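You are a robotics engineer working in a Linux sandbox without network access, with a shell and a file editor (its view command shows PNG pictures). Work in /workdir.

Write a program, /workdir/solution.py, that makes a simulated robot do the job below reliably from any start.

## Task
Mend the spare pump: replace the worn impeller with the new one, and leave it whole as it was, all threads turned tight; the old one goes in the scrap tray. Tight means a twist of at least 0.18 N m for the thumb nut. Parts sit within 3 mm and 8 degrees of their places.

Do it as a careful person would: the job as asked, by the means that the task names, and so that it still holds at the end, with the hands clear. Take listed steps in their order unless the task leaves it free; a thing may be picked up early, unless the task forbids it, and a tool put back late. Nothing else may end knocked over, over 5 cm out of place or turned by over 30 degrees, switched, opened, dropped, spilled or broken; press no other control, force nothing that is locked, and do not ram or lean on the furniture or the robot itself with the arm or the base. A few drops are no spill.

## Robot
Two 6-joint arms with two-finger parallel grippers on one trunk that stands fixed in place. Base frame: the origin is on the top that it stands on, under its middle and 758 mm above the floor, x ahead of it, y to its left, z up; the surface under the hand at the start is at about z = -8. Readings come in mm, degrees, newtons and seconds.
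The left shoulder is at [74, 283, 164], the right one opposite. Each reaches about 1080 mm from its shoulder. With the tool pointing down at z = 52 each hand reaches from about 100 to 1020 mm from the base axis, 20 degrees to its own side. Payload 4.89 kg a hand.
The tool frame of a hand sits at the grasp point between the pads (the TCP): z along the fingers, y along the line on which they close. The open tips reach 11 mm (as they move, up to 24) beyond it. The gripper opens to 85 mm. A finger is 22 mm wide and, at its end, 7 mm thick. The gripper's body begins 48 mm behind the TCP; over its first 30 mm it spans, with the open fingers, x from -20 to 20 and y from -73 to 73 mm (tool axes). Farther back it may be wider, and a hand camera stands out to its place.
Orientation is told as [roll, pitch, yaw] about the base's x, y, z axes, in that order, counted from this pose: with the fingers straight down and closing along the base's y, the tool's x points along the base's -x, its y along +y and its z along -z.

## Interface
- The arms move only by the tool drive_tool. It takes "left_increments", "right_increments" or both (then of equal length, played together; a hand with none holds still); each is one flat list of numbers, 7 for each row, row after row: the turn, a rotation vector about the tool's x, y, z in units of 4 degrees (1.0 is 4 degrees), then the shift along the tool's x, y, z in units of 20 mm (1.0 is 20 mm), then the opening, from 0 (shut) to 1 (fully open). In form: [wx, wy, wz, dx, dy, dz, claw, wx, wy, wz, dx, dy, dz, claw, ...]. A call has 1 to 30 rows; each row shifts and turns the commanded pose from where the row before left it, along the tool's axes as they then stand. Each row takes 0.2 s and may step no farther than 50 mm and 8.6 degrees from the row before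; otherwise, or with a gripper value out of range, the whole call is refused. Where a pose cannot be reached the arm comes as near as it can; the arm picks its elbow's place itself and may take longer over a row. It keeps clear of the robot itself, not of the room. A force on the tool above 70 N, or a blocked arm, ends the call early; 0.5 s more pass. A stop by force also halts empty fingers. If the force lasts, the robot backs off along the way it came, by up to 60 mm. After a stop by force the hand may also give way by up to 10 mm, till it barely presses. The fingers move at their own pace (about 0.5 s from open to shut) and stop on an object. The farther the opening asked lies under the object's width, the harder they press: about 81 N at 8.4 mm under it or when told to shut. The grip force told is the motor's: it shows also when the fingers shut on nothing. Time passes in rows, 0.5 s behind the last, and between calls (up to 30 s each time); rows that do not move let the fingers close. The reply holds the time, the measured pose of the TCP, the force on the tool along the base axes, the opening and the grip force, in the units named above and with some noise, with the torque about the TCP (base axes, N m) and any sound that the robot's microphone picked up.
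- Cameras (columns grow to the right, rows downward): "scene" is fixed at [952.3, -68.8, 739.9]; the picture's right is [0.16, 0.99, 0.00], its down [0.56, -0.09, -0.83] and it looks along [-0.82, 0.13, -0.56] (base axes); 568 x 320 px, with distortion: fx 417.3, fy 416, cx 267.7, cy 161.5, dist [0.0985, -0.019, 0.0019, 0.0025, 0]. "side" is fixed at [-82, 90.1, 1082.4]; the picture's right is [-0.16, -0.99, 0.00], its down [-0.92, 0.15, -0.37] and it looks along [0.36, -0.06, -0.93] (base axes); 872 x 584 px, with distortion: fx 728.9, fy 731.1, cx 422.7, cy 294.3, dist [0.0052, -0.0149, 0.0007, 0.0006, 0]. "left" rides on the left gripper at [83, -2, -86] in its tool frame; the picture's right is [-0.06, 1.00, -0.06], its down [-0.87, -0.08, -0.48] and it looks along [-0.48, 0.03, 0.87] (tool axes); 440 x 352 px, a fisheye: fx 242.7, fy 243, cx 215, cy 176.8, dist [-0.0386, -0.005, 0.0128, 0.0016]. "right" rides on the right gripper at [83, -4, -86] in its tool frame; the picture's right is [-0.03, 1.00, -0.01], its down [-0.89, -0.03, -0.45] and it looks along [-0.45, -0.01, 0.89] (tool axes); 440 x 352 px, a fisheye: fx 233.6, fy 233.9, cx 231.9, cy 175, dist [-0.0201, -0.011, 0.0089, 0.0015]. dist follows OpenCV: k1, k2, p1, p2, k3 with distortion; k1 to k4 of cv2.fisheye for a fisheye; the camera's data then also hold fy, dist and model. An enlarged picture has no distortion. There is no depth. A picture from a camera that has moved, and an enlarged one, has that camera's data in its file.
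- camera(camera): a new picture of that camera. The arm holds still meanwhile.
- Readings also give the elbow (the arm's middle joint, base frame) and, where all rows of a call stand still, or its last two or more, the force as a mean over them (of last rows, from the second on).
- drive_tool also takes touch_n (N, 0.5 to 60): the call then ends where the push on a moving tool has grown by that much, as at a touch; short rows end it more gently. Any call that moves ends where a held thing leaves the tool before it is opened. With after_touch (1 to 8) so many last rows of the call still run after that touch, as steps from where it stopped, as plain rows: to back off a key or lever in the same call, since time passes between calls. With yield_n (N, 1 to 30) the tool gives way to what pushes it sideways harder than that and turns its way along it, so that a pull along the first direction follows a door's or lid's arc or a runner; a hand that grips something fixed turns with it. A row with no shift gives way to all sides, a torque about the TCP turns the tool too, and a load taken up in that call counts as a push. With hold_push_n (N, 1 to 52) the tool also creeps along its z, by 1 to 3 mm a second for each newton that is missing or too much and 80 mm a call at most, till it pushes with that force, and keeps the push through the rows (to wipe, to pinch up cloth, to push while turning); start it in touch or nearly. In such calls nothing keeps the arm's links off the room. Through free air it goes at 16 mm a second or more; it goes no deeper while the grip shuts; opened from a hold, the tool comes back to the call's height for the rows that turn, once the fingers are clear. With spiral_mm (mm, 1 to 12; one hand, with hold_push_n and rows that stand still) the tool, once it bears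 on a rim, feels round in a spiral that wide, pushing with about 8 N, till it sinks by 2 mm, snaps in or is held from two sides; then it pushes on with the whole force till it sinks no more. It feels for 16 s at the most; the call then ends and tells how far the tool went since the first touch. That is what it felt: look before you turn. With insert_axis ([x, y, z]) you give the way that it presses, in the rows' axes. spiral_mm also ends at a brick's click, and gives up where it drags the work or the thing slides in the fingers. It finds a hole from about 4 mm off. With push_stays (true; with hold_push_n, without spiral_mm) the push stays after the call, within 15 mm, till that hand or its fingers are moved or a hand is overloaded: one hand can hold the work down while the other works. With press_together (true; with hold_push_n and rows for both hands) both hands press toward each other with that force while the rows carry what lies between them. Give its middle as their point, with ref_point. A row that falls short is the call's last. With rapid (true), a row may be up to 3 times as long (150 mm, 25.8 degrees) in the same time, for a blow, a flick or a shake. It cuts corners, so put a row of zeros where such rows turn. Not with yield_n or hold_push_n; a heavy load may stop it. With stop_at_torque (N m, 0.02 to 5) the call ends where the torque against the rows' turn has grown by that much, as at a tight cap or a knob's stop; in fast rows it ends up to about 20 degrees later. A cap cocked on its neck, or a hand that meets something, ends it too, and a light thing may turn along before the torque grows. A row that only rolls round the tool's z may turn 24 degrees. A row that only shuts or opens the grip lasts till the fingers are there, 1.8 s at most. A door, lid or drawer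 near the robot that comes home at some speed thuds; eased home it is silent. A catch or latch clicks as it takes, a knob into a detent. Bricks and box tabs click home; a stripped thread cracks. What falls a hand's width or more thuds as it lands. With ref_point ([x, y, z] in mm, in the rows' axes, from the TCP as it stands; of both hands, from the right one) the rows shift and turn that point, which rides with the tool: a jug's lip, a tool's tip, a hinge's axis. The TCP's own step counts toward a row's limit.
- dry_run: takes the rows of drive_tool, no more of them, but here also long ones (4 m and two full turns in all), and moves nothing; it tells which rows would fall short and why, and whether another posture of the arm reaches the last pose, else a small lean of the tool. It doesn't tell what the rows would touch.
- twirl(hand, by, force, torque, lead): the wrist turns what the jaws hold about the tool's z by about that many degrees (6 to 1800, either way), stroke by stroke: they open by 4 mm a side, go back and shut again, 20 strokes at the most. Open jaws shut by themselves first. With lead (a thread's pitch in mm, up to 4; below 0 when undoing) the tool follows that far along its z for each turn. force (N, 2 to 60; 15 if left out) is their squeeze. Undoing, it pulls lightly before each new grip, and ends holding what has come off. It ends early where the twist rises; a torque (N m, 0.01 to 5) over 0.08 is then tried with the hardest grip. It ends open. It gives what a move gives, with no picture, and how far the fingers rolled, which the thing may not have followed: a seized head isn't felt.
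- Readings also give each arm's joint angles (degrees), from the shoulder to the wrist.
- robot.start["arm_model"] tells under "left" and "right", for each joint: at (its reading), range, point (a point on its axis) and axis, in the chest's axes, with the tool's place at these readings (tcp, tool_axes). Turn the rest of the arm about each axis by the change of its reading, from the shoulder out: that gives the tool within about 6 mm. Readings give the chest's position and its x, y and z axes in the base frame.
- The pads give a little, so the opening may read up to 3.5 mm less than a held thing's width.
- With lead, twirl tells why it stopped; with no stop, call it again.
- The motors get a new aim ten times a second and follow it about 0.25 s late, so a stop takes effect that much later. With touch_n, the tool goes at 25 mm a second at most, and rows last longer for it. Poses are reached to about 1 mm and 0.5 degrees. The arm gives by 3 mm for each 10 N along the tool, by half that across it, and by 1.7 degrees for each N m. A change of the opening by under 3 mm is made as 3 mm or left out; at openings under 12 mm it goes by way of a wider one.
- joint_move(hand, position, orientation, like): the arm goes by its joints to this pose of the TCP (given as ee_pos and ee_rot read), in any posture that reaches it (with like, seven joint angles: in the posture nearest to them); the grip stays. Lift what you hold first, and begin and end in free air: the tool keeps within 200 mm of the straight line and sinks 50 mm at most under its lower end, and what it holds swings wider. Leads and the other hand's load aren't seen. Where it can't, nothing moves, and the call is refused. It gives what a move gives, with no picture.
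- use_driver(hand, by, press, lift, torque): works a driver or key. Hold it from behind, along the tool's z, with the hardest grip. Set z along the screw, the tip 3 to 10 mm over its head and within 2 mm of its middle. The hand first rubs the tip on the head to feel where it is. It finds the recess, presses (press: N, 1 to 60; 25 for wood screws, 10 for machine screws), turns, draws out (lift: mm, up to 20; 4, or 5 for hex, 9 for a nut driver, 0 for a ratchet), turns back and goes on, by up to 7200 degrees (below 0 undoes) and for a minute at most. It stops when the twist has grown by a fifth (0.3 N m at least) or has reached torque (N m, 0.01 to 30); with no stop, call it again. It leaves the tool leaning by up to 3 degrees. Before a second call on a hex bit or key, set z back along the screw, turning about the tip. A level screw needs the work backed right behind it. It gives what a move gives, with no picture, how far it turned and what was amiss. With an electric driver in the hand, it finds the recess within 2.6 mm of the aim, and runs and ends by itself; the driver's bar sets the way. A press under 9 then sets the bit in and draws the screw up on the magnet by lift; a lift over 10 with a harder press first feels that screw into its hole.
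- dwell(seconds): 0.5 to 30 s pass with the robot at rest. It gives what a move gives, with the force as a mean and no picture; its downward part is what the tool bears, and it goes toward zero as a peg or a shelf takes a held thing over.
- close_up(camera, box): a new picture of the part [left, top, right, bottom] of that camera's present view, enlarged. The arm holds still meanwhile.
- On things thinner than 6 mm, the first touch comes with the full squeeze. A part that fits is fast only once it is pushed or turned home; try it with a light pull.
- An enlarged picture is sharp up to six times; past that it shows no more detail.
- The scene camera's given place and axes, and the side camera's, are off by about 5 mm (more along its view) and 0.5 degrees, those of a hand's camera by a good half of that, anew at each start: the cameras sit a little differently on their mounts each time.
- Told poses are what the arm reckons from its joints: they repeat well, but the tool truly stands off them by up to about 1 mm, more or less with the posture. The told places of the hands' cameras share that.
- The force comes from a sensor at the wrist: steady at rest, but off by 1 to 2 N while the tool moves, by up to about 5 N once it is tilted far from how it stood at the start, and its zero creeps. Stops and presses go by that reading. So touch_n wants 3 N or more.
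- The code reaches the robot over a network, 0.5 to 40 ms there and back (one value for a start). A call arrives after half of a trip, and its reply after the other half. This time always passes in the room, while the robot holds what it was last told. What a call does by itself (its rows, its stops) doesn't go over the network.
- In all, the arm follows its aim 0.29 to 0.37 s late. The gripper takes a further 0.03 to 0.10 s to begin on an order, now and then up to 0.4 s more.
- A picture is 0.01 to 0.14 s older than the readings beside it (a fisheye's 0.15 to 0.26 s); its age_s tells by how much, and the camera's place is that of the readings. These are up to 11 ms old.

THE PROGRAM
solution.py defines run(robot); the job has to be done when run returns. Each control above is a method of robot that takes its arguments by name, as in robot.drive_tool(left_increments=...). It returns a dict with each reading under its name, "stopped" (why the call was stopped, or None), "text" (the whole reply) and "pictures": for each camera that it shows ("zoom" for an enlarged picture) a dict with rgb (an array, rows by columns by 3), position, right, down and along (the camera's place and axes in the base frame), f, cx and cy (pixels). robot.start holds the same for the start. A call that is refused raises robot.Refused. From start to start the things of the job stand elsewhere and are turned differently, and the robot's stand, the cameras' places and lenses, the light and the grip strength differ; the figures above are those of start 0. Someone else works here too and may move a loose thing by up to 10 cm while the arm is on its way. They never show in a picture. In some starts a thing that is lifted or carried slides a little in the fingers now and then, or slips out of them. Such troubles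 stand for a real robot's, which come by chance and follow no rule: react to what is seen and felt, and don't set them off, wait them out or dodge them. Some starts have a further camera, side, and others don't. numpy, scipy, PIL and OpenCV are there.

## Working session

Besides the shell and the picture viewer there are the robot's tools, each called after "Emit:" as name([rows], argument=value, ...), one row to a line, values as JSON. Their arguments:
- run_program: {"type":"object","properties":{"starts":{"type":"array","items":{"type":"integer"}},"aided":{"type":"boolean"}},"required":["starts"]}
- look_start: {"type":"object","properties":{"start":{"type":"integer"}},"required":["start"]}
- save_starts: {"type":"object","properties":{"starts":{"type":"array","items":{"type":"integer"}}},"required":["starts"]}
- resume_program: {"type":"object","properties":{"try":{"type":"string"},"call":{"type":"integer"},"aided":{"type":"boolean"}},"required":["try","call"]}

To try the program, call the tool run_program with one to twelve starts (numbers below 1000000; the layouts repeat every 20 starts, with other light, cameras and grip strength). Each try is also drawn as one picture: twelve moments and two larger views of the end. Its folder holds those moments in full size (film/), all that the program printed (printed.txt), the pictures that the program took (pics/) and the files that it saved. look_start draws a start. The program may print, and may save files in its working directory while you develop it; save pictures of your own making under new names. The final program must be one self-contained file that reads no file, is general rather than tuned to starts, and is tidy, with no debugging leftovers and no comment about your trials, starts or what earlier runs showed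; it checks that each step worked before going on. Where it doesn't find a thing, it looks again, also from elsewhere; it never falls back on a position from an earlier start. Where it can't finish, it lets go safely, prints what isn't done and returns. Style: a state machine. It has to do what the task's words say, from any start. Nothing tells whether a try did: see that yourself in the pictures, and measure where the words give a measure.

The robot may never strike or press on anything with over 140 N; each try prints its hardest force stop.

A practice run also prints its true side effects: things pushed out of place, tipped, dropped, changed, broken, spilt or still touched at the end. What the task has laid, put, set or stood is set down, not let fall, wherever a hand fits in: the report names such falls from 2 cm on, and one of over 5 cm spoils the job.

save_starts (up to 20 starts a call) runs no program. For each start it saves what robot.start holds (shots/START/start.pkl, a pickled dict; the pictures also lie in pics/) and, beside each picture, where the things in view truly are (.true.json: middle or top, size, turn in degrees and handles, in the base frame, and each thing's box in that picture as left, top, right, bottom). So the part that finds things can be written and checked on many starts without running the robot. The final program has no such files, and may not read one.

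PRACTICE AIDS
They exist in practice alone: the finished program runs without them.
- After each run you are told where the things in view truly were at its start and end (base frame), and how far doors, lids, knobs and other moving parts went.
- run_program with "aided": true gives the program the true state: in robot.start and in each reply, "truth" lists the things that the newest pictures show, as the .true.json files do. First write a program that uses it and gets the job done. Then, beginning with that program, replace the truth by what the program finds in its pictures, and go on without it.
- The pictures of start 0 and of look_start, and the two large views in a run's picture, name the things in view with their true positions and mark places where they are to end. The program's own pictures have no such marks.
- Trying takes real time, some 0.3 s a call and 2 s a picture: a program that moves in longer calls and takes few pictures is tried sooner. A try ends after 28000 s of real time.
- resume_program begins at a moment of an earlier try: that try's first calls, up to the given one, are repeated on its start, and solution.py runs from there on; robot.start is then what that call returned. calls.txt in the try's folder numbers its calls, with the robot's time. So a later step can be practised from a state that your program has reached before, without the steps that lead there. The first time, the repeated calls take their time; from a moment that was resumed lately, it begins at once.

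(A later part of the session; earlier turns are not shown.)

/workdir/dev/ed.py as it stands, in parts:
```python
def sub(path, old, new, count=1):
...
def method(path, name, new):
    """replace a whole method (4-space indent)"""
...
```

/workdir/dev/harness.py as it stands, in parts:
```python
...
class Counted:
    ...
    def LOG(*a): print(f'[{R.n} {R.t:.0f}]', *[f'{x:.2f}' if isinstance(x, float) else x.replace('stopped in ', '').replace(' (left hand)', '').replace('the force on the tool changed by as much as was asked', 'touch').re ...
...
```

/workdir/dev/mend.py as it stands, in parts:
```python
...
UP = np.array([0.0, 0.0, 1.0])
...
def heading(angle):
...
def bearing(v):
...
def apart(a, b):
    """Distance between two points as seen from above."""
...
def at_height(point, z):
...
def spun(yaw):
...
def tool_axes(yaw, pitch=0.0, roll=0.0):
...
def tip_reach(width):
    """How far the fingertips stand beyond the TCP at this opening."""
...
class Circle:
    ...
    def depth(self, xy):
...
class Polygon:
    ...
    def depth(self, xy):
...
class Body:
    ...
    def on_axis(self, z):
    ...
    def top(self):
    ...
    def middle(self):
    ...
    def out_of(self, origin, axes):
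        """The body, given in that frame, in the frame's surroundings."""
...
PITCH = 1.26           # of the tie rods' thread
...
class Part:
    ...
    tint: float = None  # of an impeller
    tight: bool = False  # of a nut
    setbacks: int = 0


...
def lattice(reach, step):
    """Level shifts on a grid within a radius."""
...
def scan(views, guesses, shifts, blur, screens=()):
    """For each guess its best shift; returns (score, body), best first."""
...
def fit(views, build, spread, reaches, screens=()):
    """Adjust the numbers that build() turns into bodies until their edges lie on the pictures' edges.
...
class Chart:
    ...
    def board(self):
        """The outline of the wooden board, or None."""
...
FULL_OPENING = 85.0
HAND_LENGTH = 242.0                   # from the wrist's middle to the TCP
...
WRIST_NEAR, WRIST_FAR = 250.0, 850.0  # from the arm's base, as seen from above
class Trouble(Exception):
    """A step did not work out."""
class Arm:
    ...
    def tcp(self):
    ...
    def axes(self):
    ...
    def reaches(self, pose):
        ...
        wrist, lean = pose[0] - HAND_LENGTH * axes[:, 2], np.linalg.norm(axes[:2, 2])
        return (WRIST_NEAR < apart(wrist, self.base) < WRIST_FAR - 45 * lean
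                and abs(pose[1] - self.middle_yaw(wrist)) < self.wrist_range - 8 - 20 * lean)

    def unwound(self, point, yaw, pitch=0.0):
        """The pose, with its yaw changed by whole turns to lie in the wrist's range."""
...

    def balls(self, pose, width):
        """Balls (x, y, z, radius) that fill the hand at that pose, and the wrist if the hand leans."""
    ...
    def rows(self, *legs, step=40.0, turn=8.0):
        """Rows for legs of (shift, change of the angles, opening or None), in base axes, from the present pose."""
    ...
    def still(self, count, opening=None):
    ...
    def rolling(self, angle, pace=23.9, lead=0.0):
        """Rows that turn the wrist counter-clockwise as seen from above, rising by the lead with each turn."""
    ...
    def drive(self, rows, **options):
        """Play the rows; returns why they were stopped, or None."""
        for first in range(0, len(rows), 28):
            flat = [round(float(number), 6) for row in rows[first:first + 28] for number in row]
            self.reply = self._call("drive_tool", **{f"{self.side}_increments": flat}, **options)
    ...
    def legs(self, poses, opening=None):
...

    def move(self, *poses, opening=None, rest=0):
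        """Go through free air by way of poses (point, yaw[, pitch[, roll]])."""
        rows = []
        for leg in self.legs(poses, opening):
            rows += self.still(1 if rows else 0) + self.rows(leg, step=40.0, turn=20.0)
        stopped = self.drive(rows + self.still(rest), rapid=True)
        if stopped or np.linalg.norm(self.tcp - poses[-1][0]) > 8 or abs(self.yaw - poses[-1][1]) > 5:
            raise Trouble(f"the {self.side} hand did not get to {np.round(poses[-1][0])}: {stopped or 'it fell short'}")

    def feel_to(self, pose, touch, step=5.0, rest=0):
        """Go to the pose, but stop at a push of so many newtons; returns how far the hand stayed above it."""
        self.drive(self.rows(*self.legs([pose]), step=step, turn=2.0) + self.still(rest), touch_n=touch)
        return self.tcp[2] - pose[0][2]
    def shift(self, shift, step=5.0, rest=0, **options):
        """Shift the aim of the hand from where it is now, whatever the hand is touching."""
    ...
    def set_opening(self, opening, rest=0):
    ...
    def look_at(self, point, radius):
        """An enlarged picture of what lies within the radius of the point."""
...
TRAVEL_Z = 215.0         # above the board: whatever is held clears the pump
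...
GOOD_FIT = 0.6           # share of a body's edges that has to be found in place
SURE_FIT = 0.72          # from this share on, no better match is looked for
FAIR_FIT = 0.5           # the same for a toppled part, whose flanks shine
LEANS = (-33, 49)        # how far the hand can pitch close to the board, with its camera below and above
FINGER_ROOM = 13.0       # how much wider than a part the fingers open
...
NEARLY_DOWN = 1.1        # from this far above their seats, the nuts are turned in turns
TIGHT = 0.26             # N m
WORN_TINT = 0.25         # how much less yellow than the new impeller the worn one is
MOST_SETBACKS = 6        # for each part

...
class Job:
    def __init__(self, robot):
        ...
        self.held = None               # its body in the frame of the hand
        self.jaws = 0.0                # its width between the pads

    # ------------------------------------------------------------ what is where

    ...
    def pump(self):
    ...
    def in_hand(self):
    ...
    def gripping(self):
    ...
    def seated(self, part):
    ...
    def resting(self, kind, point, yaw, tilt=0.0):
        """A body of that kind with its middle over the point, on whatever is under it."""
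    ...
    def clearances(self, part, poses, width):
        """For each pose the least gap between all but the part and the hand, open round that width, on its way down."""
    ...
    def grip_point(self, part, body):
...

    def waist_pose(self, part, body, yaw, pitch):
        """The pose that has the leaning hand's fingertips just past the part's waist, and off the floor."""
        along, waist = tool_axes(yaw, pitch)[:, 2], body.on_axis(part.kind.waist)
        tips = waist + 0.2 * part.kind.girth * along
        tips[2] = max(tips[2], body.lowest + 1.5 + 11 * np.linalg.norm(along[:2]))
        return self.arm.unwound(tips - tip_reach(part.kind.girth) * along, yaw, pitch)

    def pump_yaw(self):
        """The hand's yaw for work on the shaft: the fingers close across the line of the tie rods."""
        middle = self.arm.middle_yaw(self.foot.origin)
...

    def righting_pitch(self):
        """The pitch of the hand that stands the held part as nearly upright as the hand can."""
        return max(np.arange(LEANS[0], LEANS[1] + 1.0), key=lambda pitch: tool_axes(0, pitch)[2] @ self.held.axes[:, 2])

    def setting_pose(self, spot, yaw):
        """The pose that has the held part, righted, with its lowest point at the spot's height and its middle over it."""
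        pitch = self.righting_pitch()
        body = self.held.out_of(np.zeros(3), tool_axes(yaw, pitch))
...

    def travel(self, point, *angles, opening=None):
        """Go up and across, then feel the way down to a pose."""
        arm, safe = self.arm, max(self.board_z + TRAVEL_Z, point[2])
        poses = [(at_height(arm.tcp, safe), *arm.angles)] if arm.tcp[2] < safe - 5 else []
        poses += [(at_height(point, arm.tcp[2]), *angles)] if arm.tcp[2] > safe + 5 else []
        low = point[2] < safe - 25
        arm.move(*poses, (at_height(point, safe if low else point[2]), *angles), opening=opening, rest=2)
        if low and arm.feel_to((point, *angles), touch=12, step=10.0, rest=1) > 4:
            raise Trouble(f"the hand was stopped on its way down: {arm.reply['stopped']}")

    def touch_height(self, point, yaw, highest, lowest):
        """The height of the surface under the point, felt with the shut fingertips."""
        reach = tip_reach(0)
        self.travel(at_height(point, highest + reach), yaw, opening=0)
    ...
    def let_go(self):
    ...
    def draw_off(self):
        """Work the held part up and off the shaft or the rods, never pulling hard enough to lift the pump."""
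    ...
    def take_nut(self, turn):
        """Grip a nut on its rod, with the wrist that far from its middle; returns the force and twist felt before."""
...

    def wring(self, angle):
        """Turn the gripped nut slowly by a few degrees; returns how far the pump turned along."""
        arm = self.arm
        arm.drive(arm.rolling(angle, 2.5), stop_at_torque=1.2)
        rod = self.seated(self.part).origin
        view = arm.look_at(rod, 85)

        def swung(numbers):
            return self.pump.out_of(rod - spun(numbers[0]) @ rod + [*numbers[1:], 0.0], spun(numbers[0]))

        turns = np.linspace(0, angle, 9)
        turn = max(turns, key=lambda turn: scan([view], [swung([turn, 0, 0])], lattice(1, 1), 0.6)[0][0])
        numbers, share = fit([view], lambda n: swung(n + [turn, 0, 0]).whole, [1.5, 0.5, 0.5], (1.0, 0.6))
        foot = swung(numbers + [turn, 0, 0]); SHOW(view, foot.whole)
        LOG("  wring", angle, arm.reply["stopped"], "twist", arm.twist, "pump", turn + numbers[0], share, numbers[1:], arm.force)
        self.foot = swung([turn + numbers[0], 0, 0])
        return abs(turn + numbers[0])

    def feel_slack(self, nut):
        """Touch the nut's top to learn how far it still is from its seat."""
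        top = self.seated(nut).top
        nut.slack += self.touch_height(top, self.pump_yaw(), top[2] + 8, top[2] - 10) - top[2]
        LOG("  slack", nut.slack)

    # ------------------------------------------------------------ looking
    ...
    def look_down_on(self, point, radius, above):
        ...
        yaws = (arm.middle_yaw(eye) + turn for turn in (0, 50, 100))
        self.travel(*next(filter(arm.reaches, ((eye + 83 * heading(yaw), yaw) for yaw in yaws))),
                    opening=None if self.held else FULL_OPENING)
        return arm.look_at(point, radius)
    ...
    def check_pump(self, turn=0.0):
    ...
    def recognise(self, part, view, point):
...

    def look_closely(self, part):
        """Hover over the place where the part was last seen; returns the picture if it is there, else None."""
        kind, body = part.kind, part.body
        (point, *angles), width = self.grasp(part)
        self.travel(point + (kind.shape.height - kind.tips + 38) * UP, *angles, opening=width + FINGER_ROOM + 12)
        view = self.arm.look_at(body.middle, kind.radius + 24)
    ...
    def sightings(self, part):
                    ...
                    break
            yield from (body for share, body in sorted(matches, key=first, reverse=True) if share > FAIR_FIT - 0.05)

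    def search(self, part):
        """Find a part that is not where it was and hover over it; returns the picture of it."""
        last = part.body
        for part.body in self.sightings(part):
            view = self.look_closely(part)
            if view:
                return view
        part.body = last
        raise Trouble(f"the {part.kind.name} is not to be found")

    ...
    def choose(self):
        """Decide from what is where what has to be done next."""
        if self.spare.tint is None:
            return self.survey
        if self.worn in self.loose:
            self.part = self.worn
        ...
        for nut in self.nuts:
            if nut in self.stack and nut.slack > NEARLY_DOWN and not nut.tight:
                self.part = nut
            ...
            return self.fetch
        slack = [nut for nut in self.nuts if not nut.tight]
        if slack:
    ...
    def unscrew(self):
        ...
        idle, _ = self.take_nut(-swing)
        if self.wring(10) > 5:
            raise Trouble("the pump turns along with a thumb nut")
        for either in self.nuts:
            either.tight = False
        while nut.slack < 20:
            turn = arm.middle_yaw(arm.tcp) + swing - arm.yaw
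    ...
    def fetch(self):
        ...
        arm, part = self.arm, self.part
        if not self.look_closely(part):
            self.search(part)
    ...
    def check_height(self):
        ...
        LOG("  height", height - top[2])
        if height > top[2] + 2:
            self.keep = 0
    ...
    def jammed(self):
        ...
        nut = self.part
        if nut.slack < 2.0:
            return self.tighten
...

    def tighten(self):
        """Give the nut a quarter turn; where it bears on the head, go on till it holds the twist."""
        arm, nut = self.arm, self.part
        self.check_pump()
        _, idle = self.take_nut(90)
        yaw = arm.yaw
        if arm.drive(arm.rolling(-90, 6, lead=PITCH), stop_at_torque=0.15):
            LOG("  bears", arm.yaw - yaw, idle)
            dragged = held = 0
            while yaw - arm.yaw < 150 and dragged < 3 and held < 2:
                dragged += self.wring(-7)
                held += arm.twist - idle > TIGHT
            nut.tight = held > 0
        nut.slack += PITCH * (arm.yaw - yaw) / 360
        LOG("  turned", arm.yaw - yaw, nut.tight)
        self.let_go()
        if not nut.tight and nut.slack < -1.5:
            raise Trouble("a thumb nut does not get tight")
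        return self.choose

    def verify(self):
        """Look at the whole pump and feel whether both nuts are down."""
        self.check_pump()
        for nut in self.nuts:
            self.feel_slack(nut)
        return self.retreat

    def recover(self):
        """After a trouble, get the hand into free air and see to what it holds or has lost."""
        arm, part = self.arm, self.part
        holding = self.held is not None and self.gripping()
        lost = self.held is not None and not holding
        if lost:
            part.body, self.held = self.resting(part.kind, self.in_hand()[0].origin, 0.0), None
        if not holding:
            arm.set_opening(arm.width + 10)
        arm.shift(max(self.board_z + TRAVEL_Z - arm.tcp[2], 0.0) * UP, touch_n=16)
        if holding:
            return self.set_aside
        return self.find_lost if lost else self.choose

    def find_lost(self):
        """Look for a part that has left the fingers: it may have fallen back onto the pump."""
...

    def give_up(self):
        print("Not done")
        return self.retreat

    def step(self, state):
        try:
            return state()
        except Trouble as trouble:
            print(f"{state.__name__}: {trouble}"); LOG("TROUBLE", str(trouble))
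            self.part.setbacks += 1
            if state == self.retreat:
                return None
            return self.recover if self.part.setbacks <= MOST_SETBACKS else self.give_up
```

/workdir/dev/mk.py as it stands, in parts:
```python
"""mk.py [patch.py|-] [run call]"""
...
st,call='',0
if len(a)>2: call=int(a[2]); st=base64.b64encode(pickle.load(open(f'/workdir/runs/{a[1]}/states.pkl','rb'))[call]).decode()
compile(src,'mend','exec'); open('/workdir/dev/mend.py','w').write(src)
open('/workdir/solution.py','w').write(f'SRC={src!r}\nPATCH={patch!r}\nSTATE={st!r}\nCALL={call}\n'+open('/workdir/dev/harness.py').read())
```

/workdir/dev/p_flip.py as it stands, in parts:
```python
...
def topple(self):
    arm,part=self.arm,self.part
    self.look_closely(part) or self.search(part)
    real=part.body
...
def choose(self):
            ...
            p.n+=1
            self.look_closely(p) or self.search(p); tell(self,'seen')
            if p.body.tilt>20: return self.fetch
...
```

```bash
cd /workdir && cp -r src dev/src_v3 && cat > /tmp/e1.py <<'EOF'
import sys; sys.path.insert(0,'/workdir/dev')
from ed import *
sub('e_arm','return (WRIST_NEAR < apart','return (WRIST_NEAR + 60 * lean < apart')
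method('e_arm','move','''
    def move(self, *poses, opening=None, rest=0):
        """Go through free air by way of poses (point, yaw[, pitch[, roll]])."""
        rows, (goal, yaw, *_) = [], poses[-1]
        for leg in self.legs(poses, opening):
            rows += self.still(1 if rows else 0) + self.rows(leg, step=40.0, turn=20.0)
        stopped = self.drive(rows + self.still(rest), rapid=True)
        if not stopped and np.linalg.norm(self.tcp - goal) > 2:
            stopped = self.drive(self.rows(*self.legs(poses[-1:])) + self.still(rest))
        if stopped or np.linalg.norm(self.tcp - goal) > 8 or abs(self.yaw - yaw) > 5:
            raise Trouble(f"the {self.side} hand did not get to {np.round(goal)}: {stopped or 'it fell short'}")
''')
sub('e_arm','''    def balls(self, pose, width):''','''    def upright(self, pose):
        """The pose with the hand swung straight down under its wrist, and the TCP as high as before."""
        return at_height(pose[0] - HAND_LENGTH * tool_axes(*pose[1:])[:, 2], pose[0][2]), pose[1]

    def balls(self, pose, width):''')
sub('e_arm','''        for first in range(0, len(rows), 28):
            flat = [round(float(number), 6) for row in rows[first:first + 28] for number in row]''','''        for start in range(0, len(rows), 28):
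            flat = [round(float(number), 6) for row in rows[start:start + 28] for number in row]''')
method('f_job','travel','''
    def travel(self, point, *angles, opening=None):
        """Go up, across with the hand upright, and feel the way down to a pose."""
        arm, safe = self.arm, max(self.board_z + TRAVEL_Z, point[2])
        low = point[2] < safe - 25
        here, there = (at_height(arm.tcp, max(safe, arm.tcp[2])), *arm.angles), (at_height(point, safe), *angles)
        poses = [here] if arm.tcp[2] < safe - 5 else []
        poses += [arm.upright(pose) for pose in (here, there) if apart(arm.upright(pose)[0], pose[0]) > 35]
        poses += [(at_height(point, arm.tcp[2]), *angles)] if arm.tcp[2] > safe + 5 and not poses else []
        arm.move(*poses, there if low else (point, *angles), opening=opening, rest=2)
        if low and arm.feel_to((point, *angles), touch=12, step=10.0, rest=1) > 4:
            raise Trouble(f"the hand was stopped on its way down: {arm.reply['stopped']}")
''')
method('f_job','waist_pose','''
    def waist_pose(self, part, body, yaw, pitch):
        """The pose that has the leaning hand's fingertips just past the part's waist, and off the floor."""
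        _, across, along = tool_axes(yaw, pitch).T
        waist = body.middle if abs(across @ body.axes[:, 2]) > 0.7 else body.on_axis(part.kind.waist)
        tips = waist + 0.2 * part.kind.girth * along
        tips[2] = max(tips[2], body.lowest + 1.5 + 11 * np.linalg.norm(along[:2]))
        return self.arm.unwound(tips - tip_reach(part.kind.girth) * along, yaw, pitch)
''')
method('f_job','grasp','''
    def grasp(self, part, body):
        """The pose and width for taking a loose part, or None. The hand leans for one that has toppled or is hemmed in."""
        arm, kind = self.arm, part.kind
        if 20 < body.tilt < 160:
            yaws = [bearing(body.axes[:, 2]) + turn for turn in (0, 180)]
        else:
            yaws = [body.yaw + kind.facing + turn for turn in range(0, 360, kind.symmetry or 15)]
        if body.tilt < 20:
            plans = [([arm.unwound(self.grip_point(part, body), yaw) for yaw in yaws], kind.width)]
            plans += [([self.waist_pose(part, body, yaw, pitch) for yaw in yaws], kind.girth) for pitch in (15, 30, 45)]
        else:
            plans = [([self.waist_pose(part, body, yaw, pitch) for yaw in yaws
                       if pitch * (heading(yaw) @ body.axes[:, 2]) > -5], kind.girth) for pitch in (*LEANS, -20, 30, -10, 0)]
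        if abs(body.tilt - 90) < 12:
            plans.append(([self.waist_pose(part, body, yaw + 90, 0) for yaw in yaws], kind.shape.height))
        found = []
        for poses, width in plans:
            poses = list(filter(arm.reaches, poses))
            if poses:
                gaps = np.minimum(self.clearances(part, poses, width), 22)
                gaps -= [0.01 * abs(pose[1] - self.pump_yaw()) for pose in poses]
                found.append((gaps.max(), poses[gaps.argmax()], width * self.foot.scale[0]))
                if gaps.max() > 2:
                    break
        return max(found, key=first)[1:] if found else None
''')
method('f_job','righting_pitch','''
    def righting_pitch(self):
        """The pitch of the hand that stands the held part as nearly upright as the hand can."""
        axis = self.held.axes[:, 2]
        pitches = np.arange(LEANS[0], LEANS[1] + 1.0) if abs(axis[1]) < 0.7 else [0.0]
        return max(pitches, key=lambda pitch: tool_axes(0, pitch)[2] @ axis)
''')
method('f_job','look_closely','''
    def look_closely(self, part, body):
        """Hover over the body; if the part is there, note how it lies and return the picture of it, else None."""
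        kind, grasp = part.kind, self.grasp(part, body)
        if grasp is None:
            return None
        (point, *angles), width = grasp
        self.travel(point + (kind.shape.height - kind.tips + 38) * UP, *angles, opening=width + FINGER_ROOM + 12)
        view = self.arm.look_at(body.middle, kind.radius + 24)
        share, seen = self.recognise(part, view, body.middle)
        if share < FAIR_FIT or self.grasp(part, seen) is None:
            return None
        part.body = seen
        return view
''')
sub('f_job','''            yield from (body for share, body in sorted(matches, key=first, reverse=True) if share > FAIR_FIT - 0.05)''',
'''            yield from (body for share, body in sorted(matches, key=first, reverse=True)
                        if share > (FAIR_FIT if self.board.depth(body.middle[:2]) > -10 else GOOD_FIT) - 0.05)''')
method('f_job','search','''
    def search(self, part):
        """Find a part that is not where it was and hover over it; returns the picture of it."""
        for body in self.sightings(part):
            view = self.look_closely(part, body)
            if view:
                return view
        raise Trouble(f"the {part.kind.name} is not to be found")
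''')
sub('f_job','if not self.look_closely(part):','if not self.look_closely(part, part.body):')
sub('f_job','width = self.grasp(part)\n        near','width = self.grasp(part, part.body)\n        near')
sub('f_job','# the same for a toppled part, whose flanks shine','# the same for a loose part, which may have toppled')
sub('f_job','''        self.travel(*next(filter(arm.reaches, ((eye + 83 * heading(yaw), yaw) for yaw in yaws))),
                    opening=None if self.held else FULL_OPENING)''','''        self.travel(*max(((eye + 83 * heading(yaw), yaw) for yaw in yaws), key=arm.reaches),
                    opening=None if self.held else FULL_OPENING)''')
# tightening
sub('c_parts','    tight: bool = False  # of a nut\n','    holds: int = 0      # how many times in a row a nut has held the twist\n')
sub('f_job','''        self.jaws = 0.0                # its width between the pads
''','''        self.jaws = 0.0                # its width between the pads
        self.slippery = False          # the pump has to be pressed down so as not to turn with a nut
''')
method('f_job','wring','''
    def wring(self, angle):
        """Turn the gripped nut slowly by a few degrees; returns the twist, and how far the pump turned along."""
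        arm = self.arm
        if self.slippery:
            arm.drive(arm.still(5) + arm.rolling(angle, 2.5), hold_push_n=22)
            twist = arm.twist
            arm.drive(arm.still(5), hold_push_n=1)
        else:
            arm.drive(arm.rolling(angle, 2.5), stop_at_torque=1.2)
            twist = arm.twist
        rod = self.seated(self.part).origin
        view = arm.look_at(rod, 85)

        def swung(numbers):
            return self.pump.out_of(rod - spun(numbers[0]) @ rod + [*numbers[1:], 0.0], spun(numbers[0]))

        turns = np.linspace(0, angle, 9)
        turn = max(turns, key=lambda turn: scan([view], [swung([turn, 0, 0])], lattice(1, 1), 0.6)[0][0])
        numbers, share = fit([view], lambda n: swung(n + [turn, 0, 0]).whole, [1.5, 0.5, 0.5], (1.0, 0.6))
        LOG("  wring", round(twist, 2), round(turn + numbers[0], 1), share)
        self.foot = swung([turn + numbers[0], 0, 0])
        return twist, abs(turn + numbers[0])
''')
sub('f_job','''        if self.wring(10) > 5:
            raise Trouble("the pump turns along with a thumb nut")
        for either in self.nuts:
            either.tight = False
''','''        if max(self.wring(8)[1] for _ in range(1 + nut.holds)) > 4:
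            self.slippery = True
            raise Trouble("the pump turns along with a thumb nut")
        for either in self.nuts:
            either.holds = min(either.holds, 1) if either is not nut else 0
''')
sub('f_job','nut.slack > NEARLY_DOWN and not nut.tight:','nut.slack > NEARLY_DOWN and not nut.holds:')
sub('f_job','slack = [nut for nut in self.nuts if not nut.tight]','slack = [nut for nut in self.nuts if nut.holds < 2]')
method('f_job','tighten','''
    def tighten(self):
        """Give the nut a quarter turn; where it bears on the head, go on till it holds the twist twice in a row."""
        arm, nut = self.arm, self.part
        self.check_pump()
        _, idle = self.take_nut(110)
        yaw, dragged = arm.yaw, 0.0
        if nut.holds or arm.drive(arm.rolling(-90, 6, lead=PITCH), stop_at_torque=0.15):
            LOG("  bears", arm.yaw - yaw, idle)
            while yaw - arm.yaw < 220 and dragged < 1.5 and nut.holds < 2:
                twist, dragged = self.wring(-4 if nut.holds else -7)
                nut.holds = nut.holds + 1 + (dragged > 1.5) if twist - idle > TIGHT else 0
        turn = yaw - arm.yaw
        nut.slack -= PITCH * turn / 360
        LOG("  turned", turn, nut.holds)
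        self.let_go()
        if turn > 20:
            other = self.nuts[nut is self.nuts[0]]
            other.holds = min(other.holds, 1)
        if dragged > 1.5 and not nut.holds:
            self.slippery = True
            raise Trouble("the pump turns along with a thumb nut")
        if nut.slack < -1.5 and not nut.holds:
            raise Trouble("a thumb nut does not get tight")
        return self.choose
''')
method('f_job','verify','''
    def verify(self):
        """Look at the whole pump and feel whether both nuts are down."""
        self.check_pump()
        for self.part in self.nuts:
            self.feel_slack(self.part)
            if self.part.slack > SEATED:
                return self.jammed
        return self.retreat
''')
sub('f_job','if nut.slack < 2.0:','if nut.slack < SEATED:')
sub('f_job','TIGHT = 0.26 ','SEATED = 2.0             # a part that stops farther above its seat than this is not on it\nTIGHT = 0.28 ')
sub('f_job','if height > top[2] + 2:','if height > top[2] + SEATED:')
method('f_job','recover','''
    def recover(self):
        """After a trouble, get the hand into free air and see to what it holds or has lost."""
        arm, part = self.arm, self.part
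        if self.held and not self.gripping():
            part.body, self.held = self.resting(part.kind, self.in_hand()[0].origin, 0.0), None
        if not self.held:
            arm.set_opening(arm.width + 10)
        elif apart(self.in_hand()[0].origin, self.seated(part).origin) < 8:
            self.draw_off()
        arm.shift(max(self.board_z + TRAVEL_Z - arm.tcp[2], 0.0) * UP, touch_n=16)
        if self.held:
            return self.set_aside
        return self.find_lost if part in self.loose and self.spare.tint is not None else self.choose
''')
method('f_job','give_up','''
    def give_up(self):
        """Tell what is not done, and lower what the hand holds onto whatever is under it."""
        steps = {"the worn impeller is not in the scrap tray": self.spare in self.parts,
                 "the new impeller is not fitted": self.spare in self.stack,
                 "the pump is not whole": self.fitted == len(self.parts),
                 "the thumb nuts are not tight": all(nut.holds for nut in self.nuts)}
        print("Not done:", "; ".join(text for text, done in steps.items() if not done) or "the last check")
        if self.held:
            self.arm.feel_to((at_height(self.arm.tcp, self.board_z), *self.arm.angles), touch=5)
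        self.jaws = self.arm.width
        self.let_go()
        return self.retreat
''')
method('f_job','step','''
    def step(self, state):
        """Run a state; returns the next one."""
        try:
            return state()
        except (Trouble, ArithmeticError, ValueError) as trouble:
            print(f"{state.__name__}: {trouble}"); LOG("TROUBLE", str(trouble) if isinstance(trouble, Trouble) else __import__("traceback").format_exc())
        if state in (self.give_up, self.retreat):
            return None
        self.part.setbacks += 1
        return self.recover if self.part.setbacks <= MOST_SETBACKS + 2 else self.give_up
''')
sub('f_job','''        if self.spare.tint is None:
            return self.survey
''','''        if self.part.setbacks > MOST_SETBACKS:
            return self.give_up
        if self.spare.tint is None:
            return self.survey
''')
sub('f_job','MOST_SETBACKS = 6 ','MOST_SETBACKS = 8 ')
EOF
python3 /tmp/e1.py && sed -i 's/self.look_closely(part) or/self.look_closely(part,part.body) or/; s/self.look_closely(p) or/self.look_closely(p,p.body) or/' dev/p_flip.py && python3 dev/mk.py - && python3 -m pyflakes dev/mend.py 2>/dev/null | grep -v "LOG\|SHOW"; grep -n "\.tight\b" src/*.py
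```

```text
(no output)
```

Emit:
run_program(starts=[1,3,4,7,8,9,10,11,12,13,14,15], aided=true)

```text
start 1: the program ran to its end; ended at 1001 s after 422 calls; force stops 0; side effects: none; picture: runs/026_start1/film.png
truly, at the start (base frame, mm): spare pump foot middle [225.0, 33.0, 74.0], turned -84.0 degrees; impeller middle [237.0, 151.0, 19.0], turned -26.0 degrees; stage bowl middle [225.0, 33.0, 68.0], turned -84.0 degrees; stage bowl middle [225.0, 33.0, 97.0], turned -84.0 degrees; pump head middle [225.0, 32.0, 132.0], turned -84.0 degrees; thumb nut middle [219.0, 82.0, 141.0], turned -102.0 degrees; thumb nut middle [230.0, -17.0, 138.0], turned -84.0 degrees; scrap top [207.0, -237.0, 9.0], turned -8.0 degrees; spare pump leaflet middle [494.0, -213.0, 124.0], turned -92.0 degrees; sprats tin middle [510.0, 117.0, 47.0], turned -155.0 degrees; scrap tray middle [207.0, -237.0, 17.0], turned -8.0 degrees
truly, at the end (base frame, mm): spare pump foot middle [226.0, 32.0, 74.0], turned -84.0 degrees; impeller middle [226.0, 32.0, 65.0], turned -22.0 degrees; stage bowl middle [226.0, 32.0, 68.0], turned -76.0 degrees; stage bowl middle [226.0, 31.0, 97.0], turned -13.0 degrees; pump head middle [226.0, 31.0, 131.0], turned -84.0 degrees; thumb nut middle [220.0, 81.0, 139.0], turned 52.0 degrees; thumb nut middle [231.0, -17.0, 139.0], turned -68.0 degrees; worn impeller middle [208.0, -237.0, 22.0], turned -96.0 degrees; scrap top [208.0, -237.0, 9.0], turned -8.0 degrees; pump parts board middle [258.0, 73.0, 1.0], turned -92.0 degrees; sprats tin middle [510.0, 117.0, 47.0], turned -155.0 degrees; spare pump leaflet middle [494.0, -213.0, 124.0], turned -92.0 degrees
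END ok 422

start 3: the program ran to its end; ended at 1078 s after 460 calls; force stops 0; side effects: none; picture: runs/026_start3/film.png
truly, at the start (base frame, mm): spare pump foot middle [240.0, 15.0, 62.0], turned -80.0 degrees; impeller middle [307.0, 235.0, 13.0], turned -66.0 degrees; stage bowl middle [240.0, 15.0, 57.0], turned -80.0 degrees; stage bowl middle [240.0, 15.0, 82.0], turned -80.0 degrees; pump head middle [240.0, 14.0, 114.0], turned -80.0 degrees; thumb nut middle [232.0, 60.0, 121.0], turned 19.0 degrees; thumb nut middle [248.0, -30.0, 120.0], turned -80.0 degrees; scrap top [189.0, -234.0, 4.0], turned -100.0 degrees; spare pump leaflet middle [487.0, -199.0, 115.0], turned -92.0 degrees; preserve jar middle [562.0, 510.0, 102.0], turned 5.0 degrees; scrap tray middle [189.0, -234.0, 13.0], turned -100.0 degrees
truly, at the end (base frame, mm): spare pump foot middle [240.0, 16.0, 62.0], turned -86.0 degrees; impeller middle [239.0, 15.0, 54.0], turned -88.0 degrees; stage bowl middle [240.0, 15.0, 57.0], turned -70.0 degrees; stage bowl middle [240.0, 16.0, 82.0], turned 18.0 degrees; pump head middle [240.0, 16.0, 113.0], turned -86.0 degrees; thumb nut middle [236.0, 61.0, 120.0], turned 68.0 degrees; thumb nut middle [242.0, -30.0, 120.0], turned -100.0 degrees; worn impeller middle [189.0, -234.0, 17.0], turned -98.0 degrees; scrap top [189.0, -234.0, 4.0], turned -100.0 degrees; pump parts board middle [264.0, 67.0, -3.0], turned -94.0 degrees; spare pump leaflet middle [487.0, -199.0, 115.0], turned -92.0 degrees
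tighten: the pump turns along with a thumb nut
END ok 460

start 4: the program ran to its end; ended at 1063 s after 427 calls; force stops 0; side effects: none; picture: runs/026_start4/film.png
truly, at the start (base frame, mm): spare pump foot middle [343.0, 52.0, 68.0], turned -101.0 degrees; impeller middle [272.0, 275.0, 19.0], turned -86.0 degrees; stage bowl middle [343.0, 52.0, 62.0], turned -101.0 degrees; stage bowl middle [343.0, 52.0, 88.0], turned -101.0 degrees; pump head middle [343.0, 52.0, 118.0], turned -101.0 degrees; thumb nut middle [352.0, 98.0, 126.0], turned -177.0 degrees; thumb nut middle [334.0, 7.0, 125.0], turned -101.0 degrees; scrap top [276.0, -163.0, 11.0], turned -179.0 degrees; spare pump leaflet middle [565.0, -152.0, 124.0], turned -97.0 degrees; scrap tray middle [276.0, -163.0, 19.0], turned -179.0 degrees
truly, at the end (base frame, mm): spare pump foot middle [343.0, 53.0, 68.0], turned -101.0 degrees; impeller middle [343.0, 52.0, 59.0], turned -42.0 degrees; stage bowl middle [342.0, 52.0, 62.0], turned 92.0 degrees; stage bowl middle [342.0, 53.0, 88.0], turned 2.0 degrees; pump head middle [342.0, 53.0, 118.0], turned -100.0 degrees; thumb nut middle [351.0, 98.0, 125.0], turned 72.0 degrees; thumb nut middle [334.0, 8.0, 125.0], turned 150.0 degrees; worn impeller middle [276.0, -163.0, 23.0], turned -87.0 degrees; scrap top [277.0, -163.0, 11.0], turned -179.0 degrees; scrap tray middle [277.0, -163.0, 19.0], turned -179.0 degrees; pump parts board middle [326.0, 141.0, 3.0], turned -91.0 degrees
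END ok 427

start 7: the program ran to its end; ended at 1005 s after 425 calls; force stops 0; side effects: none; picture: runs/026_start7/film.png
truly, at the start (base frame, mm): spare pump foot middle [276.0, -142.0, 68.0], turned -95.0 degrees; impeller middle [273.0, 144.0, 17.0], turned -77.0 degrees; stage bowl middle [275.0, -142.0, 62.0], turned -95.0 degrees; stage bowl middle [275.0, -142.0, 89.0], turned -95.0 degrees; pump head middle [275.0, -142.0, 121.0], turned -95.0 degrees; thumb nut middle [279.0, -92.0, 129.0], turned -83.0 degrees; thumb nut middle [271.0, -192.0, 127.0], turned -95.0 degrees; scrap top [203.0, -313.0, 8.0], turned -175.0 degrees; spare pump leaflet middle [512.0, -241.0, 124.0], turned -97.0 degrees; pump parts board middle [260.0, -21.0, 0.0], turned -93.0 degrees
truly, at the end (base frame, mm): spare pump foot middle [275.0, -142.0, 68.0], turned -95.0 degrees; impeller middle [275.0, -143.0, 59.0], turned -95.0 degrees; stage bowl middle [275.0, -142.0, 62.0], turned -87.0 degrees; stage bowl middle [275.0, -143.0, 89.0], turned -50.0 degrees; pump head middle [275.0, -143.0, 121.0], turned -95.0 degrees; thumb nut middle [279.0, -92.0, 128.0], turned 77.0 degrees; thumb nut middle [271.0, -192.0, 128.0], turned -12.0 degrees; worn impeller middle [203.0, -314.0, 20.0], turned -99.0 degrees; scrap top [203.0, -313.0, 8.0], turned -175.0 degrees; pump parts board middle [260.0, -21.0, 0.0], turned -93.0 degrees
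END ok 425

start 8: the program ran to its end; ended at 1032 s after 423 calls; force stops 0; side effects: none; picture: runs/026_start8/film.png
truly, at the start (base frame, mm): spare pump foot middle [347.0, 30.0, 67.0], turned -111.0 degrees; impeller middle [222.0, 211.0, 14.0], turned 19.0 degrees; stage bowl middle [346.0, 30.0, 61.0], turned -111.0 degrees; stage bowl middle [346.0, 30.0, 89.0], turned -111.0 degrees; pump head middle [346.0, 30.0, 122.0], turned -111.0 degrees; thumb nut middle [364.0, 76.0, 129.0], turned -111.0 degrees; thumb nut middle [329.0, -16.0, 129.0], turned -111.0 degrees; scrap top [330.0, -297.0, 5.0], turned -170.0 degrees; preserve jar middle [587.0, 298.0, 50.0], turned 22.0 degrees; spare pump leaflet middle [582.0, -168.0, 121.0], turned -84.0 degrees; starch bottle middle [493.0, 497.0, 109.0], turned -92.0 degrees; scrap tray middle [330.0, -297.0, 14.0], turned -170.0 degrees
truly, at the end (base frame, mm): spare pump foot middle [347.0, 30.0, 67.0], turned -111.0 degrees; impeller middle [347.0, 30.0, 58.0], turned 10.0 degrees; stage bowl middle [346.0, 30.0, 61.0], turned -33.0 degrees; stage bowl middle [346.0, 30.0, 89.0], turned -57.0 degrees; pump head middle [346.0, 30.0, 122.0], turned -111.0 degrees; thumb nut middle [364.0, 76.0, 129.0], turned -178.0 degrees; thumb nut middle [329.0, -16.0, 129.0], turned 141.0 degrees; worn impeller middle [331.0, -298.0, 18.0], turned -89.0 degrees; scrap top [331.0, -297.0, 5.0], turned -170.0 degrees; pump parts board middle [313.0, 12.0, -3.0], turned -80.0 degrees
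END ok 423

start 9: the program ran to its end; ended at 1067 s after 439 calls; force stops 0; side effects: none; picture: runs/026_start9/film.png
truly, at the start (base frame, mm): spare pump foot middle [319.0, -28.0, 73.0], turned -78.0 degrees; impeller middle [252.0, 221.0, 19.0], turned -84.0 degrees; stage bowl middle [319.0, -28.0, 67.0], turned -78.0 degrees; stage bowl middle [319.0, -28.0, 95.0], turned -78.0 degrees; pump head middle [319.0, -28.0, 128.0], turned -78.0 degrees; thumb nut middle [308.0, 21.0, 135.0], turned -78.0 degrees; thumb nut middle [329.0, -77.0, 135.0], turned -78.0 degrees; scrap top [288.0, -260.0, 10.0], turned 94.0 degrees; spare pump leaflet middle [618.0, -238.0, 127.0], turned -85.0 degrees; pump parts board middle [318.0, 49.0, 2.0], turned -86.0 degrees; scrap tray middle [288.0, -260.0, 19.0], turned 94.0 degrees
truly, at the end (base frame, mm): spare pump foot middle [320.0, -29.0, 73.0], turned -78.0 degrees; impeller middle [320.0, -29.0, 64.0], turned -79.0 degrees; stage bowl middle [320.0, -29.0, 67.0], turned 109.0 degrees; stage bowl middle [320.0, -30.0, 94.0], turned -19.0 degrees; pump head middle [321.0, -30.0, 128.0], turned -77.0 degrees; thumb nut middle [309.0, 20.0, 135.0], turned -174.0 degrees; thumb nut middle [330.0, -77.0, 135.0], turned 144.0 degrees; worn impeller middle [289.0, -261.0, 23.0], turned -91.0 degrees; scrap top [289.0, -261.0, 10.0], turned 94.0 degrees; pump parts board middle [319.0, 48.0, 2.0], turned -86.0 degrees
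fetch: the fingers met something on their way to the stage bowl
END ok 439

start 10: the program ran to its end; ended at 979 s after 415 calls; force stops 0; side effects: none; picture: runs/026_start10/film.png
truly, at the start (base frame, mm): spare pump foot middle [211.0, -24.0, 68.0], turned -145.0 degrees; impeller middle [186.0, 141.0, 15.0], turned -89.0 degrees; stage bowl middle [210.0, -23.0, 62.0], turned -145.0 degrees; stage bowl middle [210.0, -23.0, 90.0], turned -145.0 degrees; pump head middle [210.0, -23.0, 123.0], turned -145.0 degrees; thumb nut middle [248.0, 3.0, 131.0], turned 158.0 degrees; thumb nut middle [173.0, -50.0, 132.0], turned -127.0 degrees; scrap top [149.0, -280.0, 5.0], turned 87.0 degrees; spare pump leaflet middle [434.0, -240.0, 117.0], turned -91.0 degrees; light bulb box middle [516.0, 235.0, 40.0], turned -169.0 degrees
truly, at the end (base frame, mm): spare pump foot middle [211.0, -23.0, 68.0], turned -145.0 degrees; impeller middle [211.0, -23.0, 59.0], turned -83.0 degrees; stage bowl middle [211.0, -23.0, 62.0], turned 92.0 degrees; stage bowl middle [211.0, -23.0, 90.0], turned -30.0 degrees; pump head middle [211.0, -24.0, 123.0], turned 35.0 degrees; thumb nut middle [248.0, 3.0, 130.0], turned 106.0 degrees; thumb nut middle [173.0, -50.0, 130.0], turned -94.0 degrees; worn impeller middle [150.0, -281.0, 19.0], turned 78.0 degrees; scrap top [150.0, -280.0, 5.0], turned 87.0 degrees; pump parts board middle [214.0, -1.0, -3.0], turned -93.0 degrees; spare pump leaflet middle [434.0, -240.0, 117.0], turned -91.0 degrees
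END ok 415

start 11: the program ran to its end; ended at 265 s after 96 calls; force stops 0; side effects: none; picture: runs/026_start11/film.png
truly, at the start (base frame, mm): spare pump foot middle [275.0, -21.0, 69.0], turned -65.0 degrees; impeller middle [315.0, 230.0, 18.0], turned 157.0 degrees; stage bowl middle [275.0, -21.0, 63.0], turned -65.0 degrees; stage bowl middle [275.0, -21.0, 89.0], turned -65.0 degrees; pump head middle [275.0, -21.0, 121.0], turned -65.0 degrees; thumb nut middle [255.0, 22.0, 129.0], turned 178.0 degrees; thumb nut middle [295.0, -64.0, 130.0], turned -111.0 degrees; scrap top [182.0, -237.0, 9.0], turned 81.0 degrees; starch bottle middle [494.0, 50.0, 111.0], turned -50.0 degrees; putty carton middle [538.0, 186.0, 92.0], turned 7.0 degrees; spare pump leaflet middle [489.0, -270.0, 123.0], turned -101.0 degrees; pump parts board middle [260.0, 55.0, 2.0], turned -97.0 degrees
truly, at the end (base frame, mm): spare pump foot middle [275.0, -21.0, 69.0], turned -65.0 degrees; impeller middle [315.0, 230.0, 18.0], turned 157.0 degrees; stage bowl middle [275.0, -21.0, 63.0], turned -65.0 degrees; stage bowl middle [275.0, -21.0, 89.0], turned -65.0 degrees; pump head middle [275.0, -21.0, 121.0], turned -65.0 degrees; thumb nut middle [196.0, -111.0, 14.0], turned -133.0 degrees; thumb nut middle [225.0, 99.0, 14.0], turned -41.0 degrees; scrap top [182.0, -237.0, 9.0], turned 81.0 degrees; starch bottle middle [494.0, 50.0, 111.0], turned -50.0 degrees; pump parts board middle [260.0, 54.0, 2.0], turned -97.0 degrees; putty carton middle [538.0, 186.0, 92.0], turned 7.0 degrees
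set_aside: the board has no room for the pump head
set_aside: the board has no room for the pump head
set_aside: the board has no room for the pump head
set_aside: the board has no room for the pump head
set_aside: the board has no room for the pump head
set_aside: the board has no room for the pump head
set_aside: the board has no room for the pump head
set_aside: the board has no room for the pump head
set_aside: the board has no room for the pump head
set_aside: the board has no room for the pump head
set_aside: the board has no room for the pump head
Not done: the worn impeller is not in the scrap tray; the new impeller is not fitted; the pump is not whole; the thumb nuts are not tight
END ok 96

start 12: the program ran to its end; ended at 988 s after 424 calls; force stops 0; side effects: none; picture: runs/026_start12/film.png
truly, at the start (base frame, mm): spare pump foot middle [318.0, -51.0, 73.0], turned -49.0 degrees; impeller middle [291.0, 111.0, 19.0], turned -132.0 degrees; stage bowl middle [318.0, -51.0, 67.0], turned -49.0 degrees; stage bowl middle [318.0, -51.0, 95.0], turned -49.0 degrees; pump head middle [318.0, -51.0, 128.0], turned -49.0 degrees; thumb nut middle [286.0, -15.0, 136.0], turned 55.0 degrees; thumb nut middle [349.0, -88.0, 137.0], turned 51.0 degrees; scrap top [285.0, -285.0, 9.0], turned 88.0 degrees; light bulb box middle [532.0, 69.0, 45.0], turned 14.0 degrees; spare pump leaflet middle [599.0, -285.0, 123.0], turned -79.0 degrees; preserve jar middle [526.0, 378.0, 109.0], turned -49.0 degrees; scrap tray middle [285.0, -285.0, 17.0], turned 88.0 degrees; pump parts board middle [295.0, -9.0, 2.0], turned -82.0 degrees
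truly, at the end (base frame, mm): spare pump foot middle [316.0, -50.0, 73.0], turned -53.0 degrees; impeller middle [316.0, -51.0, 64.0], turned -117.0 degrees; stage bowl middle [315.0, -51.0, 67.0], turned -19.0 degrees; stage bowl middle [315.0, -51.0, 95.0], turned -53.0 degrees; pump head middle [315.0, -51.0, 128.0], turned -53.0 degrees; thumb nut middle [287.0, -12.0, 136.0], turned 24.0 degrees; thumb nut middle [344.0, -89.0, 136.0], turned 103.0 degrees; scrap top [286.0, -285.0, 9.0], turned 88.0 degrees; pump parts board middle [295.0, -10.0, 2.0], turned -82.0 degrees; light bulb box middle [532.0, 69.0, 45.0], turned 14.0 degrees
END ok 424

start 13: the program ran to its end; ended at 838 s after 353 calls; force stops 0; side effects: none; picture: runs/026_start13/film.png
truly, at the start (base frame, mm): spare pump foot middle [239.0, -162.0, 65.0], turned -78.0 degrees; stage bowl middle [239.0, -162.0, 59.0], turned -78.0 degrees; impeller middle [205.0, 67.0, 12.0], turned -174.0 degrees; stage bowl middle [239.0, -162.0, 86.0], turned -78.0 degrees; pump head middle [239.0, -162.0, 119.0], turned -78.0 degrees; thumb nut middle [229.0, -116.0, 128.0], turned 74.0 degrees; thumb nut middle [248.0, -208.0, 128.0], turned 40.0 degrees; scrap top [229.0, -333.0, 3.0], turned 101.0 degrees; spare pump leaflet middle [495.0, -224.0, 118.0], turned -80.0 degrees; scrap tray middle [229.0, -333.0, 11.0], turned 101.0 degrees
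truly, at the end (base frame, mm): spare pump foot middle [237.0, -160.0, 65.0], turned -81.0 degrees; stage bowl middle [236.0, -161.0, 59.0], turned -81.0 degrees; impeller middle [236.0, -161.0, 83.0], turned 159.0 degrees; stage bowl middle [236.0, -161.0, 86.0], turned -69.0 degrees; pump head middle [236.0, -161.0, 119.0], turned -82.0 degrees; thumb nut middle [229.0, -114.0, 126.0], turned -64.0 degrees; thumb nut middle [244.0, -207.0, 126.0], turned -153.0 degrees; worn impeller middle [230.0, -337.0, 16.0], turned -97.0 degrees; scrap top [230.0, -336.0, 3.0], turned 101.0 degrees; pump parts board middle [224.0, -32.0, -5.0], turned -79.0 degrees
tighten: the pump turns along with a thumb nut
END ok 353

start 14: the program ran to its end; ended at 998 s after 410 calls; force stops 0; side effects: none; picture: runs/026_start14/film.png
truly, at the start (base frame, mm): spare pump foot middle [319.0, 118.0, 70.0], turned -97.0 degrees; impeller middle [272.0, -11.0, 20.0], turned -173.0 degrees; stage bowl middle [319.0, 118.0, 64.0], turned -97.0 degrees; stage bowl middle [319.0, 118.0, 90.0], turned -97.0 degrees; pump head middle [319.0, 117.0, 122.0], turned -97.0 degrees; thumb nut middle [324.0, 166.0, 130.0], turned -125.0 degrees; thumb nut middle [313.0, 71.0, 128.0], turned -97.0 degrees; scrap top [293.0, -306.0, 11.0], turned -75.0 degrees; light bulb box middle [485.0, 433.0, 45.0], turned 93.0 degrees; spare pump leaflet middle [566.0, -205.0, 122.0], turned -86.0 degrees; pump parts board middle [294.0, -21.0, 3.0], turned -80.0 degrees
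truly, at the end (base frame, mm): spare pump foot middle [319.0, 119.0, 70.0], turned -97.0 degrees; impeller middle [319.0, 118.0, 61.0], turned 22.0 degrees; stage bowl middle [319.0, 119.0, 64.0], turned -21.0 degrees; stage bowl middle [319.0, 119.0, 90.0], turned -13.0 degrees; pump head middle [318.0, 119.0, 122.0], turned -97.0 degrees; thumb nut middle [324.0, 166.0, 129.0], turned 37.0 degrees; thumb nut middle [313.0, 71.0, 128.0], turned 60.0 degrees; worn impeller middle [293.0, -306.0, 23.0], turned -92.0 degrees; scrap top [293.0, -306.0, 11.0], turned -75.0 degrees; pump parts board middle [294.0, -21.0, 3.0], turned -80.0 degrees
END ok 410

start 15: the program ran to its end; ended at 879 s after 355 calls; force stops 0; side effects: none; picture: runs/026_start15/film.png
truly, at the start (base frame, mm): spare pump foot middle [256.0, -156.0, 67.0], turned -85.0 degrees; stage bowl middle [256.0, -156.0, 61.0], turned -85.0 degrees; impeller middle [324.0, 17.0, 14.0], turned 65.0 degrees; stage bowl middle [256.0, -156.0, 89.0], turned -85.0 degrees; pump head middle [256.0, -156.0, 122.0], turned -85.0 degrees; thumb nut middle [252.0, -108.0, 130.0], turned -101.0 degrees; thumb nut middle [260.0, -204.0, 128.0], turned -85.0 degrees; scrap top [198.0, -342.0, 5.0], turned 168.0 degrees; floor soap bottle middle [625.0, -6.0, 99.0], turned -179.0 degrees; spare pump leaflet middle [497.0, -331.0, 120.0], turned -101.0 degrees; pump parts board middle [305.0, -48.0, -3.0], turned -99.0 degrees
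truly, at the end (base frame, mm): spare pump foot middle [257.0, -155.0, 67.0], turned -85.0 degrees; stage bowl middle [256.0, -156.0, 61.0], turned -86.0 degrees; impeller middle [256.0, -156.0, 85.0], turned 31.0 degrees; stage bowl middle [256.0, -155.0, 88.0], turned -69.0 degrees; pump head middle [256.0, -155.0, 121.0], turned -85.0 degrees; thumb nut middle [252.0, -108.0, 129.0], turned 95.0 degrees; thumb nut middle [260.0, -203.0, 129.0], turned 59.0 degrees; worn impeller middle [198.0, -343.0, 18.0], turned -100.0 degrees; scrap top [198.0, -342.0, 5.0], turned 168.0 degrees; pump parts board middle [306.0, -48.0, -3.0], turned -99.0 degrees
END ok 355
```

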